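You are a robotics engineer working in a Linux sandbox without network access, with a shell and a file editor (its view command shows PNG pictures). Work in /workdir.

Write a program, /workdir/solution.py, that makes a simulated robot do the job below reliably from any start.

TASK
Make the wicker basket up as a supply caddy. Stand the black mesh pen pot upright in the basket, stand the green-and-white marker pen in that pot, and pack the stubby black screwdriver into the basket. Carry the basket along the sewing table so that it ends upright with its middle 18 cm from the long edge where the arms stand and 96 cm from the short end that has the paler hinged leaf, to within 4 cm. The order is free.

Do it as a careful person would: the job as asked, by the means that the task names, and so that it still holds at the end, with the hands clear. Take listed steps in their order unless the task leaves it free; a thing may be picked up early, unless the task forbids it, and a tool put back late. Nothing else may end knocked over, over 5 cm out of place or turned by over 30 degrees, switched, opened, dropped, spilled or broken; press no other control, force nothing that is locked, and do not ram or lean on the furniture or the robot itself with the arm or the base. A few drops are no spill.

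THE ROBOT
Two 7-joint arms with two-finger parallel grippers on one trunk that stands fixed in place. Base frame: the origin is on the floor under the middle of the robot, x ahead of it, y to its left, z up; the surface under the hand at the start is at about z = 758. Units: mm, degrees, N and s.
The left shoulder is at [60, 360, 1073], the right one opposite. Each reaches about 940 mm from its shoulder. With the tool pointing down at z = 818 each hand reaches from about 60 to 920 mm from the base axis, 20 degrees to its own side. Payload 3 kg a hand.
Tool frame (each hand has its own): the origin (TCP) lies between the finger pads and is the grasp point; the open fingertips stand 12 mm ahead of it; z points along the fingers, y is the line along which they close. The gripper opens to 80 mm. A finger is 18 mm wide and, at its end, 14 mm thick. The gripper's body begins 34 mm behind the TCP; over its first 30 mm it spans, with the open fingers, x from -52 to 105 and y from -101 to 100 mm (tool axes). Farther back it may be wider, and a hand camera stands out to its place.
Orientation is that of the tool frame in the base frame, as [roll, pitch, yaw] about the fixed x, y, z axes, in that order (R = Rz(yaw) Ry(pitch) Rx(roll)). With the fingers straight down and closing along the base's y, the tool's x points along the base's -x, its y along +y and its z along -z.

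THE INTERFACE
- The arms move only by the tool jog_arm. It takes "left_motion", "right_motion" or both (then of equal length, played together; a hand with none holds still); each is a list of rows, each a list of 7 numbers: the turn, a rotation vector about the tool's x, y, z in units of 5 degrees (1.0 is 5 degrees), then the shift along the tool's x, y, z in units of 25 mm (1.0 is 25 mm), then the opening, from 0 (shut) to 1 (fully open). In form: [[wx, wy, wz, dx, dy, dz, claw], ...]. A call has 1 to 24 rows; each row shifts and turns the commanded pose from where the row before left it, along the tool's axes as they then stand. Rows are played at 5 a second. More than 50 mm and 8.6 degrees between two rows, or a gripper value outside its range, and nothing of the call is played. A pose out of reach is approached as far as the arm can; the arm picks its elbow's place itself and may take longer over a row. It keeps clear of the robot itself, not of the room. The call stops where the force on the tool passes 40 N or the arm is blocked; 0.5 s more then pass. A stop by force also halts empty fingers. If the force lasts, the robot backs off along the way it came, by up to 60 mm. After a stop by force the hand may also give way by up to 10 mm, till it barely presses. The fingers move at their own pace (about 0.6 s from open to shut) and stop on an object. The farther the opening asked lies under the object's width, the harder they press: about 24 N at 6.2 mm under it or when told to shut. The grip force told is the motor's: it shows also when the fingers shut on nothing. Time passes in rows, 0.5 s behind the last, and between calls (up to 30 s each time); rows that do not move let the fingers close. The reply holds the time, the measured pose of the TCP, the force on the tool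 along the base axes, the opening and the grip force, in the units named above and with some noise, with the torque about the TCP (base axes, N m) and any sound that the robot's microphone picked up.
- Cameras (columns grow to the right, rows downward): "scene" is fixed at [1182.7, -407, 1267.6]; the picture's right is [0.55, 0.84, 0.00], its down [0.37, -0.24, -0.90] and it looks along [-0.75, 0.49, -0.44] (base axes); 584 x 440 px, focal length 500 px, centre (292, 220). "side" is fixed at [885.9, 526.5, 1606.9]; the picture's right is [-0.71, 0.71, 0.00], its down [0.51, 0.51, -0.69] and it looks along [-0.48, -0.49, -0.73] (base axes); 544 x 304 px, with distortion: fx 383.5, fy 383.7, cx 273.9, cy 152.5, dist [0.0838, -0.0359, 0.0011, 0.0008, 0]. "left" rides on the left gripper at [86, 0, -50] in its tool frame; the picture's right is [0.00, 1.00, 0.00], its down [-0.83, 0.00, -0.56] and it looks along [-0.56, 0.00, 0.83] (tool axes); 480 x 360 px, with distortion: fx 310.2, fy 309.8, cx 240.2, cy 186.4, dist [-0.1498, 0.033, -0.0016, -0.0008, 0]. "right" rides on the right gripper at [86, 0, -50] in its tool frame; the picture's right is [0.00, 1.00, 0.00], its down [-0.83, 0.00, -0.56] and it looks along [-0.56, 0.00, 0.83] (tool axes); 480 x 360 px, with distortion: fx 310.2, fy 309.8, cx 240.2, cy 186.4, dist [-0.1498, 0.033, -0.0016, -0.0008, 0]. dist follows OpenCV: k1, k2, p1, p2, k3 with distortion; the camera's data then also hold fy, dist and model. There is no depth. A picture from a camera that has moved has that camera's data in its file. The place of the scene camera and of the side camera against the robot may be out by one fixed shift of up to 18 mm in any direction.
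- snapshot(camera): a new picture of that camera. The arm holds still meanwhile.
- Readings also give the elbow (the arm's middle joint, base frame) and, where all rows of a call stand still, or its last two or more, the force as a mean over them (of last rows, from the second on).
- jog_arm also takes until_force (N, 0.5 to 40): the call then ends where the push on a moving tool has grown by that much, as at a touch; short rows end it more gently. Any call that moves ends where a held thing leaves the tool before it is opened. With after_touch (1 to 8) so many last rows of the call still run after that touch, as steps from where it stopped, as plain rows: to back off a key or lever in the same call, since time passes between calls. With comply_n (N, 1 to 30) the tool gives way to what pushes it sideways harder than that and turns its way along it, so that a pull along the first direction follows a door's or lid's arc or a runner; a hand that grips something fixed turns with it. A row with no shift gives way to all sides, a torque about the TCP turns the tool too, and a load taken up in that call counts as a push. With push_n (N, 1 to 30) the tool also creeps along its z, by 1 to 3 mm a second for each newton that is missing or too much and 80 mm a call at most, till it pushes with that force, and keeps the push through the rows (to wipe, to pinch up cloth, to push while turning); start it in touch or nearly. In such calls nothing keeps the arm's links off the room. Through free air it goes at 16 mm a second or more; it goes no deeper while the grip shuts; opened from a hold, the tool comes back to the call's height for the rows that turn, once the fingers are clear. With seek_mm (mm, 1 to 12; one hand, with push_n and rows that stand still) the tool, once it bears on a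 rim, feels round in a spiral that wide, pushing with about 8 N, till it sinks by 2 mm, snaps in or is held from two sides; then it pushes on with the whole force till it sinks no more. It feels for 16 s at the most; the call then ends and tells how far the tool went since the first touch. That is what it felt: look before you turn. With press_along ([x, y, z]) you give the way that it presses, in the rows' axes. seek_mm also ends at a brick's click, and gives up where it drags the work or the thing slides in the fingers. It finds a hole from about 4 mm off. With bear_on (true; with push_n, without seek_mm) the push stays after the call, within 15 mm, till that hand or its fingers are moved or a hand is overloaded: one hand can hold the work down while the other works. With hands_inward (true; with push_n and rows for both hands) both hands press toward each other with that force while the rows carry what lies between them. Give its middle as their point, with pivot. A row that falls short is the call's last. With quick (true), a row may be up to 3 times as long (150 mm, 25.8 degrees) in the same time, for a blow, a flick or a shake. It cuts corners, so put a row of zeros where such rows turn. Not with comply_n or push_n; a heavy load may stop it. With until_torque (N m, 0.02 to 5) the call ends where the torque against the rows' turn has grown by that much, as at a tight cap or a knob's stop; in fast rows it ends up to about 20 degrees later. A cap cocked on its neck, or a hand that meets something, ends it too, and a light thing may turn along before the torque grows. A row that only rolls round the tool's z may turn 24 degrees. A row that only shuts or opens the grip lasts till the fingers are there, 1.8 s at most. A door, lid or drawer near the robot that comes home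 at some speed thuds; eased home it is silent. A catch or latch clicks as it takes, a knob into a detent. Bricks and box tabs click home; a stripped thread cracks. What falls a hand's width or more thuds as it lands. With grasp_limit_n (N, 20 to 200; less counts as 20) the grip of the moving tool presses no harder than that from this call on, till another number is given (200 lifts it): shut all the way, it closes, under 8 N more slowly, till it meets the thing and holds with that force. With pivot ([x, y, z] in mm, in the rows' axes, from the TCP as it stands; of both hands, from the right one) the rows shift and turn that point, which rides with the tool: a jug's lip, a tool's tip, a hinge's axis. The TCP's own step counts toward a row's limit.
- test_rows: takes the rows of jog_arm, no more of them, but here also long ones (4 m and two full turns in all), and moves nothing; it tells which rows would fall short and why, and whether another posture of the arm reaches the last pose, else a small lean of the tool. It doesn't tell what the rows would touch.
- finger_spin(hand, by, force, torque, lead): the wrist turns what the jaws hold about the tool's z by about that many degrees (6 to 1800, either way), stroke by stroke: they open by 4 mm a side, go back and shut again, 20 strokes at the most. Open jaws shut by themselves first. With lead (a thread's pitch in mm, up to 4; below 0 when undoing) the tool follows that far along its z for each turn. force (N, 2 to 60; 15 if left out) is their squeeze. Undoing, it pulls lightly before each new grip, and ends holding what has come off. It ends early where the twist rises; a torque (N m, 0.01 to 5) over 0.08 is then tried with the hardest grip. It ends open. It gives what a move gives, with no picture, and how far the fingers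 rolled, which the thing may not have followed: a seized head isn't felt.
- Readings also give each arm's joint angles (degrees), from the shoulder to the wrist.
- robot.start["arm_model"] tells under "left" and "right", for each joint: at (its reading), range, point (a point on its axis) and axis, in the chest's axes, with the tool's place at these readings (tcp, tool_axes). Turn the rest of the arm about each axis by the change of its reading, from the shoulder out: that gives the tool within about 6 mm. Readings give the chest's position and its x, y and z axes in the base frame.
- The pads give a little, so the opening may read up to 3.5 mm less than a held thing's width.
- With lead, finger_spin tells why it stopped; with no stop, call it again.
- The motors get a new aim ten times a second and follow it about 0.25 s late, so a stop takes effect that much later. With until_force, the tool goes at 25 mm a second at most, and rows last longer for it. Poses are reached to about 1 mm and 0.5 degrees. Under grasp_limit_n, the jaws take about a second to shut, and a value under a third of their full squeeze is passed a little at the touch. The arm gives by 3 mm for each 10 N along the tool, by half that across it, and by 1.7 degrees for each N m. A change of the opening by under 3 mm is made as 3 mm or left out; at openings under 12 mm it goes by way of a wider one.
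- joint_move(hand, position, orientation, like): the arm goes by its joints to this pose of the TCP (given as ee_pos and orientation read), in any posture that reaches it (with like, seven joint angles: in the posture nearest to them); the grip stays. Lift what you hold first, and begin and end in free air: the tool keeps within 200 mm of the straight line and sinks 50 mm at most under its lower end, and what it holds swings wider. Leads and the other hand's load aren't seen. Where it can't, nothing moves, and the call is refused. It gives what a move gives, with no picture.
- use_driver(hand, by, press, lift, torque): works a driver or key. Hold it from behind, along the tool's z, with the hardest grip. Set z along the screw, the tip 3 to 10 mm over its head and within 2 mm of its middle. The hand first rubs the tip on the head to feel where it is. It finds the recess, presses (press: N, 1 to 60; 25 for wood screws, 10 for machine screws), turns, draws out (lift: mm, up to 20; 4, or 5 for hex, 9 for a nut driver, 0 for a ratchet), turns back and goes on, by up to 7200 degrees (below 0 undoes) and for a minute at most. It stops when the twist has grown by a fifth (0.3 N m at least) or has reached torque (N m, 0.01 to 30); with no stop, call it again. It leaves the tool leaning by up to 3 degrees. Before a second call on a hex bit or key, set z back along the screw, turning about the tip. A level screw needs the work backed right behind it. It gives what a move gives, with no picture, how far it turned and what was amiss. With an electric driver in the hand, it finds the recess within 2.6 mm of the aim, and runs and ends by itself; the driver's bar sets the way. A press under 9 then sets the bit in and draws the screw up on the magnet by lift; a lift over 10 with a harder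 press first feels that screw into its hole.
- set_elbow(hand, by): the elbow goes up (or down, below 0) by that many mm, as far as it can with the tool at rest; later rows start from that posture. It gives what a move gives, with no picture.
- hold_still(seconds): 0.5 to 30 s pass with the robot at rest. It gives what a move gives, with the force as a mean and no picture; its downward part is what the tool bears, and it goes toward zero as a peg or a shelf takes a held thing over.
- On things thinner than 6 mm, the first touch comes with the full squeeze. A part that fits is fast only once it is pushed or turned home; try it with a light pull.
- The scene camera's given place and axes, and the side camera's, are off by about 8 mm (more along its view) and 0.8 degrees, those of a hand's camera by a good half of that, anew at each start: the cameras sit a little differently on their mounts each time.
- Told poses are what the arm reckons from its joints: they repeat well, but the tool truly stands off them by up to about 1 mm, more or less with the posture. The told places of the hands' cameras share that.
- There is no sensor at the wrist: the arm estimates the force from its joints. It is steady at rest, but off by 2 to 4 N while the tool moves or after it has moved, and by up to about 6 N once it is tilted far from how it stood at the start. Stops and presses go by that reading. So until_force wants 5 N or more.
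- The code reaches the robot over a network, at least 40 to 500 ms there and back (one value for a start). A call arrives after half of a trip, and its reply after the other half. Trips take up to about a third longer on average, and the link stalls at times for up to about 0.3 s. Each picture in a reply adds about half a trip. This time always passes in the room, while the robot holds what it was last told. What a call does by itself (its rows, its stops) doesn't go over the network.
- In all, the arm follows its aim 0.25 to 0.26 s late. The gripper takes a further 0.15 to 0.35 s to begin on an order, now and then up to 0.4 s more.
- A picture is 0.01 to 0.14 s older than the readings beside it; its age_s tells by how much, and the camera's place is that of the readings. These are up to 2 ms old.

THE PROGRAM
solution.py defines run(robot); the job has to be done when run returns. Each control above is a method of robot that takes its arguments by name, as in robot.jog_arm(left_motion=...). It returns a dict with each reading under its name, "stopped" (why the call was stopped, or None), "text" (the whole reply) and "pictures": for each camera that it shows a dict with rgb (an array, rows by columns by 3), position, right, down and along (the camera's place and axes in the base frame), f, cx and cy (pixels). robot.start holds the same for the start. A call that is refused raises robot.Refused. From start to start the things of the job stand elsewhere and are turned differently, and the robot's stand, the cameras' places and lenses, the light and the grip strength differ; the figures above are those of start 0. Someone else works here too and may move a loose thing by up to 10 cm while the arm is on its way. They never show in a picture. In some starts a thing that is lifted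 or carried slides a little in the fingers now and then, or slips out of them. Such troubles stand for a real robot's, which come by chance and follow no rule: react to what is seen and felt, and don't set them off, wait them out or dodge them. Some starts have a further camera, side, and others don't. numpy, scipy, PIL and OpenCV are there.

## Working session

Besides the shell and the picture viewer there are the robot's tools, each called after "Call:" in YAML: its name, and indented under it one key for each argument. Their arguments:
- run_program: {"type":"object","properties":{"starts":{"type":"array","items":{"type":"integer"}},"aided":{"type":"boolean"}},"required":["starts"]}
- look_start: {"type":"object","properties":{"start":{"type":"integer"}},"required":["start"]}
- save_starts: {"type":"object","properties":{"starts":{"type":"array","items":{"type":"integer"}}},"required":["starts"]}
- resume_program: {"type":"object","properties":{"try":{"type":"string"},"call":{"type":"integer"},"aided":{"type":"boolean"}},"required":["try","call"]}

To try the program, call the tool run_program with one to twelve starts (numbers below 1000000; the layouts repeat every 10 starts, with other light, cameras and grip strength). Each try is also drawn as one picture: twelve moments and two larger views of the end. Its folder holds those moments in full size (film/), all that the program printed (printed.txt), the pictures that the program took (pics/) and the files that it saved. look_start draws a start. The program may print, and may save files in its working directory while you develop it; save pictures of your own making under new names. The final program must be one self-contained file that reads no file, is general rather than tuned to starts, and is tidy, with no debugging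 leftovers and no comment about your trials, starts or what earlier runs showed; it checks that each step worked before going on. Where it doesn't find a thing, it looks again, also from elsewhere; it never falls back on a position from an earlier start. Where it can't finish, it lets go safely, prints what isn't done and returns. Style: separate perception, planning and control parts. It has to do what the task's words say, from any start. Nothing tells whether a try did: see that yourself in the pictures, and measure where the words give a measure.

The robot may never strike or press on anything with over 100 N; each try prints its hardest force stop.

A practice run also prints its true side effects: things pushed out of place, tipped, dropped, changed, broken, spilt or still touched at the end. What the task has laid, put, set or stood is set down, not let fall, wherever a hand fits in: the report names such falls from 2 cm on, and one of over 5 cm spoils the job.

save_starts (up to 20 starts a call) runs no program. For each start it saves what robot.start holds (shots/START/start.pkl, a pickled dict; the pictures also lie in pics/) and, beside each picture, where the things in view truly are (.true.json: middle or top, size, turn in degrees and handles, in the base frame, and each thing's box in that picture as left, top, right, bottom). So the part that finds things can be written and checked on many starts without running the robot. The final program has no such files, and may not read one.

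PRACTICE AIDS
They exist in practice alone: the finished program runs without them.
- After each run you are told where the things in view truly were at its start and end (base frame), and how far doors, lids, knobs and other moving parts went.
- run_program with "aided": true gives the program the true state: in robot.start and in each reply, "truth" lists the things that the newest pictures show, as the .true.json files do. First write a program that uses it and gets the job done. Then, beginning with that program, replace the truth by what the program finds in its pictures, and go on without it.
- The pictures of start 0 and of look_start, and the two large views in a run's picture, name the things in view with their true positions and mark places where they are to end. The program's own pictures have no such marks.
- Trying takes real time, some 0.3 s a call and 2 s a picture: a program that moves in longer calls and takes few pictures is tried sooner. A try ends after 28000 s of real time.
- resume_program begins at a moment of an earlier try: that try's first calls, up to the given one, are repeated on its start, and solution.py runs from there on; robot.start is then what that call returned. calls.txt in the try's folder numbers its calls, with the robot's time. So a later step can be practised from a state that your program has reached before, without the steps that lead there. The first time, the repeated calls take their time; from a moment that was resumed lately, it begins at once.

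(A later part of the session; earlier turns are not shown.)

```bash
cd /workdir; wc -l dev/src/*.py; cat dev/src/40_task.py
```

```text
  249 dev/src/00_models.py
  412 dev/src/10_perception.py
  534 dev/src/20_planning.py
  131 dev/src/30_control.py
  443 dev/src/40_task.py
 1769 total
# ======================================================================================
# The job: looking, and the steps that put perception, planning and control together
# ======================================================================================

SURVEY_SPOTS = [((560, 560), (560, -400)), ((540, 250), (540, -680)), ((480, 760), (560, -120))]   # left and right camera
SURVEY_Z, SURVEY_PITCH = 1250.0, 25.0
RESTING = {hand: np.array([400.0, 560.0 * SIDE[hand], 1100.0, 180.0, 0.0, 0.0]) for hand in HANDS}
WAITING = {hand: np.array([690.0, 500.0 * SIDE[hand], 1000.0]) for hand in HANDS}      # with a load: over the table
HOVERS = {DRIVER: (125.0, 50.0), MARKER: (125.0, 50.0), POT: (110.0, 50.0), BASKET: (150.0, 55.0)}
LOOK_DISTANCE = {BASKET: 420.0, POT: 330.0, DRIVER: 300.0, MARKER: 300.0}
NEARBY = 130.0                 # a thing is first looked for this far round its last place
SAME_PLACE = 20.0
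MOST_SAG = 35.0                # a load may hang this much lower than it was taken
EARLY_TOUCH = {DRIVER: 30.0, POT: 15.0, MARKER: 17.0}      # in the caddy, a touch any higher may be on another thing
CLEAR_Z, LOADED_CLEAR_Z = TABLE_Z + 135.0, TABLE_Z + 235.0     # a hand this high is above everything
MOST_TRIES, MOST_STEPS = 14, 50    # for one thing, and in all
STEPS = {DRIVER: "pack the screwdriver into the basket", POT: "stand the pen pot in the basket",
         MARKER: "stand the marker in the pot", BASKET: "carry the basket to its place"}


class Job:
    def __init__(self, robot):
        self.rig = Rig(robot)
        self.scene = None
        self.doubts = set()    # things that may no longer be where the scene has them
        self.tries = Counter()
        self.aim = None        # the pose that a hand last set out to work at
        self.shunned = []      # such poses that could not be reached

    # ---- Getting about ----

    def travel(self, hand, pose, onward=()):
        """Take the hand to the pose if it can get there and through the onward poses; returns whether it went."""
        start = self.rig.pose(hand)
        for route in plan_routes(self.scene, hand, start, pose, self.rig.loads.get(hand))[:3]:
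            if arm_gap(hand, interpolated(start, [*route, *onward], 40, 20), self.rig.spheres(OTHER[hand])).min() < 30:
                self.rest(OTHER[hand])
            if self.rig.reaches(hand, [*route, *onward]):
                if hand not in self.rig.loads:
                    self.rig.asked[hand] = FULL_OPENING
                self.rig.move({hand: route})
                return True
        return False

    def rest(self, hand):
        """Take the hand out of the way, to its own side."""
        start, load = self.rig.pose(hand), self.rig.loads.get(hand)
        end = np.r_[WAITING[hand], 180.0, start[4:]] if load else RESTING[hand]
        if length(start - end) > 10:
            self.rig.move({hand: plan_routes(self.scene, hand, start, end, load)[0]})

    def try_to_approach(self, options, distance):
        """Go to that distance from the best option that is within reach, and return it, or None."""
        for option in best_first(shunning(options, self.shunned))[:12]:
            self.aim = option.pose
            if self.travel(option.hand, option.backed_off(distance), [option.pose] if distance else []):
                return option
        return None

    def approach(self, options, distance):
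        option = self.try_to_approach(options, distance)
        if not option:
            raise Setback("no pose that has room is within reach")
        return option

    def free_hands(self):
        return [hand for hand in HANDS if hand not in self.rig.loads]

    # ---- Looking ----

    def look_at(self, point, distance, along=None):
        """A view of the point by a free hand, or None if no hand gets there."""
        options = [replace(option, merit=option.merit - 0.02 * length(option.pose[:3] - self.rig.pose(hand)[:3]))
                   for hand in self.free_hands()
                   for option in plan_look(self.scene, hand, point, distance, self.rig.pose(hand)[3], along)]
        option = self.try_to_approach(best_first(options), 0)
        return option and self.rig.view(option.hand)

    def surveys(self):
        """Views of the whole table from high up, a few at a time."""
        for spots in SURVEY_SPOTS:
            routes = {}
            for hand in self.free_hands():
                pose = np.r_[spots[HANDS.index(hand)], SURVEY_Z, 180.0, SURVEY_PITCH, 0.0]
                start = self.rig.pose(hand)
                routes[hand] = [shifted(start, UP * max(1060 - start[2], 0)), shifted(pose, -tool_axes(pose) @ CAMERA_AT)]
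            self.rig.follow(routes, TRAVEL_STEP)
            yield [self.rig.view(hand) for hand in routes]

    def get_bearings(self):
        """Find the table and the basket, and note where the small things seem to be."""
        views = [self.rig.view(hand, fresh=False) for hand in HANDS]
        for more in self.surveys():
            views += more
            table = find_table(views[2:])
            basket = table and max((find_basket(view, table.spots(20)) for view in views), key=sureness)
            if basket and sureness(basket) > 0:
                break
        else:
            raise Setback("the table's corner or the basket is nowhere to be seen")
        self.scene = Scene(table, {BASKET: basket})
        self.doubts = {BASKET}
        for kind in (POT, DRIVER, MARKER):
            thing = max((find_thing(view, kind, table.spots(7), self.scene.things) for view in views), key=sureness)
            if sureness(thing) > 0:
                self.scene = self.scene.plus(thing)
            else:
                self.doubts.add(kind)

    def sight(self, view, kind, around=None, enough=0.0):
        """Look for the thing in the view, near its last place; if it is there, put it into the scene."""
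        if around is None and kind not in self.scene.things:
            return False
        known = self.scene.things.get(kind)
        thing = find_near(view, kind, known.origin if around is None else around, NEARBY, self.scene.table, self.scene.things)
        as_expected = known and displacement(known, thing) < SAME_PLACE / 2 and known.axis @ thing.axis > 0.95
        if sureness(thing) <= (LIKELY if as_expected else enough) or (kind == BASKET and not view.shows(thing.origin)):
            return False
        self.scene = self.scene.with_basket_at(thing) if kind == BASKET else self.scene.plus(thing)
        return True

    def locate(self, kind, enough=0.0):
        """Find the thing close up: where it was, else anywhere on the table. Returns the view that shows it, or None."""
        def hints():
            basket = self.scene.things[BASKET]
            if kind in self.scene.things:
                yield self.scene.things[kind].origin, LOOK_DISTANCE[kind]
                yield self.scene.things[kind].origin, LOOK_DISTANCE[kind] + 100
            for views in self.surveys():
                guesses = [find_thing(view, kind, self.scene.table.spots(7), self.scene.things) for view in views]
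                yield from ((guess.origin, LOOK_DISTANCE[kind]) for guess in sorted(guesses, key=sureness, reverse=True)
                            if sureness(guess) > LIKELY)
            for along, across in ((0, 0), (0, 1), (0, -1), (1, 0), (-1, 0)):
                yield basket.origin + BASKET_RIM * [along, across] @ [basket.axis, np.cross(UP, basket.axis)], LOOK_DISTANCE[kind]

        for point, distance in hints():
            above, aslant = self.look_at(at_height(point, TABLE_Z), distance), None
            guess = above and kind == POT and find_near(above, kind, point, NEARBY, self.scene.table, self.scene.things)
            if guess and not guess.upright and sureness(guess) > LIKELY:       # from above, its two ends look alike
                point = guess.origin + guess.axis * POT_HEIGHT / 2
                aslant = self.look_at(point, distance - 80, along=heading_of(guess.axis))
            for view in (aslant, above):
                if view and self.sight(view, kind, point, enough):
                    return view
        return None

    def review(self):
        """Find again whatever may have moved; a small thing that is not found is left out of the scene."""
        view = None
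        for hand in self.rig.loads:
            self.rest(hand)
        for kind in (BASKET, POT, DRIVER, MARKER):
            if kind in self.doubts - {load.kind for load in self.rig.loads.values()} and not (view and self.sight(view, kind)):
                view = self.locate(kind)
                if not view and kind == BASKET:
                    raise Setback("the basket is nowhere to be seen")
                if not view:
                    self.scene = self.scene.minus(kind)
            self.doubts.discard(kind)

    def watch(self, hand):
        """Have the hand stand by with the basket in its camera's sight."""
        options = plan_watch(self.scene, hand)
        if not any(length(option.pose - self.rig.pose(hand)) < 40 for option in options):
            busy = self.rig.spheres(OTHER[hand])
            self.try_to_approach([option for option in options
                                  if not self.rig.loads or arm_gap(hand, option.pose, busy) > 30], 0)

    def undisturbed(self, hand, kinds):
        """Whether the other hand's camera shows the things, and a marker in this hand, as they were noted.
        What has moved is noted anew."""
        view, before, load = self.rig.view(OTHER[hand]), self.scene, self.rig.loads[hand]
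        for kind in kinds:
            if self.sight(view, kind) and displacement(before.things[kind], self.scene.things[kind]) > SAME_PLACE:
                return False
            self.scene = before
        if load.kind == MARKER:
            seated = find_held_marker(view, self.rig.pose(hand), load)
            if seated.score > SURE["held marker"] and seated.axis @ load.axis < np.cos(np.radians(6)):
                self.rig.loads[hand] = seated
                return False
        return True

    # ---- Steps ----

    def pick_up(self, kind, options):
        """Take the thing in one of these ways, following it with the hand's camera on the way down. Returns the hand."""
        self.doubts.add(kind)
        high, low = HOVERS[kind]
        option = self.approach(options, high)
        hand = option.hand
        self.rig.set_opening([hand], option.opening)
        for distance, next_distance in ((high, low), (low, 0.0)):
            before = self.scene.things[kind]
            if not self.sight(self.rig.view(hand), kind):
                raise Setback(f"the {kind} is not where it was")
            option = plan_correction(self.scene, before, option)
            if not option:
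                self.doubts.discard(kind)
                raise Setback(f"the {kind} has been moved")
            self.rig.creep({hand: [option.backed_off(distance), option.backed_off(next_distance)]})
        self.rig.grip([hand], self.scene.things[kind])
        riding = [MARKER] if kind == POT and MARKER in self.scene.things and self.scene.things[MARKER].upright else []
        self.scene = self.scene.minus(kind, *riding)
        self.doubts.update(riding)
        width = self.rig.opening(hand)
        self.rig.creep({hand: [option.backed_off(FIRST_LIFT)]})
        if abs(self.rig.opening(hand) - width) > 2.5:
            self.set_down(option, 20.0)
            raise Setback(f"the {kind} did not sit firmly in the fingers")
        self.rig.move({hand: plan_lifting(self.scene, option, self.rig.loads[hand], high)})
        return hand

    def set_down(self, option, early):
        """Lower the load the last of its way, till it rests, at most so much early; then let go and back off."""
        hand, load = option.hand, self.rig.loads[option.hand]
        self.rig.creep({hand: [option.backed_off(early + 5)]})
        self.rig.feel({hand: [option.backed_off(-12)]})
        pose = self.rig.pose(hand)
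        if (pose[:3] - option.pose[:3]) @ option.way_out > early:
            raise Obstruction(f"the {load.kind} has met something on its way down")
        self.scene = self.scene.plus(load.carried_to(option.pose))
        self.doubts.add(load.kind)
        self.rig.set_opening([hand], RELEASE[load.grip])
        self.rig.creep({hand: [shifted(pose, UP * 45)]})
        self.rig.move({hand: [shifted(pose, UP * 125)]})

    def put_down(self, hand):
        """Set the hand's load on a free part of the table."""
        options = plan_putting_down(self.scene, hand, self.rig.loads[hand], self.rig.pose(hand)[:3])
        self.set_down(self.approach(options, 60), MOST_SAG)

    def put_in(self, kind, grasps):
        """Take the thing to its place in the caddy, while the other hand watches that the place stays put."""
        plan, watched = (plan_standing, [BASKET, POT]) if kind == MARKER else (plan_packing, [BASKET])
        self.watch(OTHER[grasps[0].hand])
        hand = self.pick_up(kind, grasps)
        self.doubts.update(watched)
        for _ in range(4):
            option = self.approach(plan(self.scene, hand, self.rig.loads[hand]), 125)
            self.watch(OTHER[hand])
            if self.undisturbed(hand, watched):
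                self.rig.creep({hand: [option.backed_off(95)]})
                if self.undisturbed(hand, watched):
                    return self.set_down(option, EARLY_TOUCH[kind])
                self.rig.move({hand: [option.backed_off(125)]})
        raise Setback("things do not keep still")

    def roll_pot(self, options, stroke):
        """Roll the lying pot along under the fingertips."""
        self.doubts.update([BASKET], (thing.kind for thing in self.scene.contents()))
        option = self.approach(options, 60)
        hand = option.hand
        self.rig.set_opening([hand], ROLLING_OPENING)
        if not self.rig.feel({hand: [option.backed_off(-10)]}):
            raise Setback("the pen pot is not where it was")
        self.rig.follow({hand: [shifted(self.rig.pose(hand), stroke)]}, FEELING_STEP, push_n=TOUCH_FORCE)
        self.rig.creep({hand: [shifted(self.rig.pose(hand), UP * 45)]})

    def lift_basket(self, target, height):
        """Take the basket by its rim with both hands, so that they can bring it to the target, and lift it."""
        self.doubts.update([BASKET], (thing.kind for thing in self.scene.contents()))
        carries = plan_carry(self.scene, target)
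        if not carries:
            raise Setback("something is in the way of the basket or of the hands at its rim")
        grips, basket = carries[0].grips, self.scene.things[BASKET]
        high, low = HOVERS[BASKET]
        for hand in HANDS * 2:         # one hand may send the other out of its way
            if length(self.rig.pose(hand) - grips[hand].backed_off(high)) > 15:
                self.approach([grips[hand]], high)
        self.rig.set_opening(HANDS, OPENING[BASKET])
        for next_height in (low, 0.0):
            if not rim_in_place([self.rig.view(hand) for hand in HANDS], basket):
                raise Setback("the basket is not where it was")
            self.rig.creep({hand: [grips[hand].backed_off(next_height)] for hand in HANDS})
        self.rig.grip(HANDS, basket)
        self.rig.move({hand: [shifted(self.rig.pose(hand), UP * height)] for hand in HANDS}, 6)
        return {hand: self.rig.pose(hand) for hand in HANDS}

    def carry(self, target):
        self.rig.move(carry_routes(self.lift_basket(target, CARRY_LIFT), self.scene.things[BASKET], target))
        self.lower_basket()

    def tip_basket(self, downhill, lift):
        """Tip the basket in the air, so that what lies against one wall slides away from it."""
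        poses = self.lift_basket(self.scene.things[BASKET], lift)
        for slope in np.arange(SLIDING_SLOPE, SLIDING_SLOPE / 2, -4):
            routes = tipping_routes(poses, downhill, slope)
            if all(self.rig.reaches(hand, route) for hand, route in routes.items()):
                self.rig.move(routes)
                return self.lower_basket()
        raise Obstruction("the hands cannot tip the basket")

    def lower_basket(self):
        """Lower each end of the basket that is held till it stands, let go and back off."""
        def down(hands):
            return {hand: [np.r_[at_height(self.rig.pose(hand), RIM_GRIP_Z - 8), self.rig.pose(hand)[3:]]] for hand in hands}

        holders = list(self.rig.loads)
        self.note_place(holders[0])
        self.rig.feel(down(holders))
        for hand in holders:
            if self.rig.pose(hand)[2] > RIM_GRIP_Z + 4:
                self.rig.feel(down([hand]))
        self.rig.set_opening(holders, RELEASE[BASKET])
        self.rig.creep({hand: [shifted(self.rig.pose(hand), UP * 45)] for hand in holders})
        self.rig.move({hand: [shifted(self.rig.pose(hand), UP * 100)] for hand in holders})

    def note_place(self, hand):
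        """Put the hand's load into the scene, on the table right under where it is held."""
        thing = self.rig.loads[hand].carried_to(self.rig.pose(hand))
        thing = replace(thing, origin=at_height(thing.origin, TABLE_Z))
        self.doubts.add(thing.kind)
        if thing.kind == BASKET:
            self.scene = self.scene.with_basket_at(replace(thing, axis=unit(heading_of(thing.axis))))
        else:
            self.scene = self.scene.plus(thing)

    def deliver(self):
        """Carry the basket to its goal, after a look at what lies there."""
        view = self.look_at(self.scene.table.place(GOAL[0] + 40, GOAL[1] + 60), 440)
        if not view:
            raise Setback("no camera gets a view of the basket's place")
        self.carry(plan_goal(self.scene, view))

    def bring_within_reach(self, kind):
        """Move what is in the way of a proper grasp of the thing, or lay the thing itself in a better place."""
        packed, loose = ([thing.kind for thing in things] for things in (self.scene.contents(), self.scene.loose()))
        if kind == DRIVER and POT in packed and (grasps := plan_any_grasp(self.scene, POT)):
            self.put_down(self.pick_up(POT, grasps))
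        elif kind in RODS and kind in loose and (target := plan_making_room(self.scene, kind, proper_grasps)):
            self.carry(target)
        elif grasps := plan_grasp(self.scene, kind, makeshift_grasps):
            self.put_down(self.pick_up(kind, grasps))
        elif kind in packed and (unpacking := plan_unpacking(self.scene, kind)):
            self.put_down(self.pick_up(*unpacking))
        elif kind == POT and kind in packed and self.tries[kind] % 3 and (rolling := plan_rolling(self.scene)):
            self.roll_pot(*rolling)        # every third time, tipping gets its turn
        elif kind == MARKER and kind in packed and POT in loose and (grasps := plan_grasp(self.scene, POT, proper_grasps)):
            self.put_in(POT, grasps)       # when the basket is tipped, the pot stops the marker from rolling too far
        elif kind in packed:
            self.tip_basket(*plan_tipping(self.scene, kind))
        elif target := plan_making_room(self.scene, kind, makeshift_grasps):
            self.carry(target)
        else:
            self.tries[kind] += MOST_TRIES // 2
            self.doubts.update([BASKET, kind])
            raise Setback(f"no hand fits at the {kind}")

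    def back_off(self):
        """Set the basket down if it is still held, and lift the hands off the work."""
        for hand in list(self.rig.loads):
            if self.rig.has_lost_load(hand):
                self.note_place(hand)
                del self.rig.loads[hand]
        if any(load.kind == BASKET for load in self.rig.loads.values()):
            self.lower_basket()
        for hand in HANDS:
            if hand not in self.rig.loads and self.rig.asked[hand] == 0:
                self.rig.set_opening([hand], min(self.rig.opening(hand) + 30, FULL_OPENING))
            pose = self.rig.pose(hand)
            clear = LOADED_CLEAR_Z if hand in self.rig.loads else CLEAR_Z
            if pose[2] < clear - 10:
                self.rig.follow({hand: [shifted(pose, UP * (clear - pose[2]))]}, 12)

    def withdraw(self):
        """Leave the work with empty hands; a load that found no better place is lowered where it is."""
        for hand in list(self.rig.loads):
            pose = self.rig.pose(hand)
            with suppress(Setback):
                self.rig.feel({hand: [shifted(pose, UP * (TABLE_Z + 10 - pose[2]))]})
            self.rig.set_opening([hand], FULL_OPENING)
        for hand in HANDS if self.scene else ():
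            with suppress(Setback):
                self.rest(hand)

    # ---- The whole ----

    def undone(self):
        """What is still to be done, by the scene as it was last seen, in the order of doing it."""
        if not self.scene:
            return list(STEPS)
        packed = {thing.kind: thing for thing in self.scene.contents()}
        pot, marker = packed.get(POT), packed.get(MARKER)
        off_goal = length(np.array(self.scene.table.coordinates(self.scene.things[BASKET].origin)) - GOAL)
        done = {DRIVER: DRIVER in packed, POT: pot and pot.upright,
                MARKER: pot and marker and marker.upright, BASKET: off_goal < GOAL_SLACK}
        return [kind for kind in STEPS if kind in self.doubts or not done[kind]]

    def next_thing(self):
        """The thing to deal with next, or None if all is done or given up."""
        undone = self.undone()
        if POT in undone and MARKER in undone:
            undone.remove(MARKER)
        fallen = {thing.kind for thing in self.scene.contents() if not thing.upright}
        first = [kind for kind in (POT, MARKER) if kind in fallen]     # the others may have to stay out till these are fetched
        return next((kind for kind in first + undone if self.tries[kind] < MOST_TRIES), None)

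    def do_next_step(self):
        """Do the first thing that is still to be done; returns False if there is none."""
        self.back_off()
        if not self.scene:
            self.get_bearings()
        self.review()
        if self.rig.loads:
            self.put_down(*self.rig.loads)
            return True
        kind = self.next_thing()
        if not kind:
            return False
        self.tries[kind] += 1
        if kind == BASKET:
            self.deliver()
        elif kind not in self.scene.things and not self.locate(kind, LIKELY / 2):      # a second, less strict search
            self.tries[kind] = MOST_TRIES
            raise Setback(f"the {kind} is nowhere to be seen")
        elif not (kind == MARKER and POT in self.undone()) and (grasps := plan_grasp(self.scene, kind, proper_grasps)):
            self.put_in(kind, grasps)
        else:
            self.bring_within_reach(kind)
        return True

    def learn_from(self, setback):
        """After an obstruction, the basket may have been moved, and the same pose is not tried first again."""
        if isinstance(setback, Obstruction) and self.aim is not None:
            self.doubts.add(BASKET)
            self.shunned.append(self.aim)


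def run(robot):
    job = Job(robot)
    for _ in range(MOST_STEPS):
        try:
            if not job.do_next_step():
                break
        except Setback as setback:
            print(f"Setback: {setback}.")
            job.learn_from(setback)
    job.withdraw()
    for kind in job.undone():
        print(f"Not done: {STEPS[kind]}.")
    if not job.undone():
        print("Done: the caddy is made up and stands at its place.")
```

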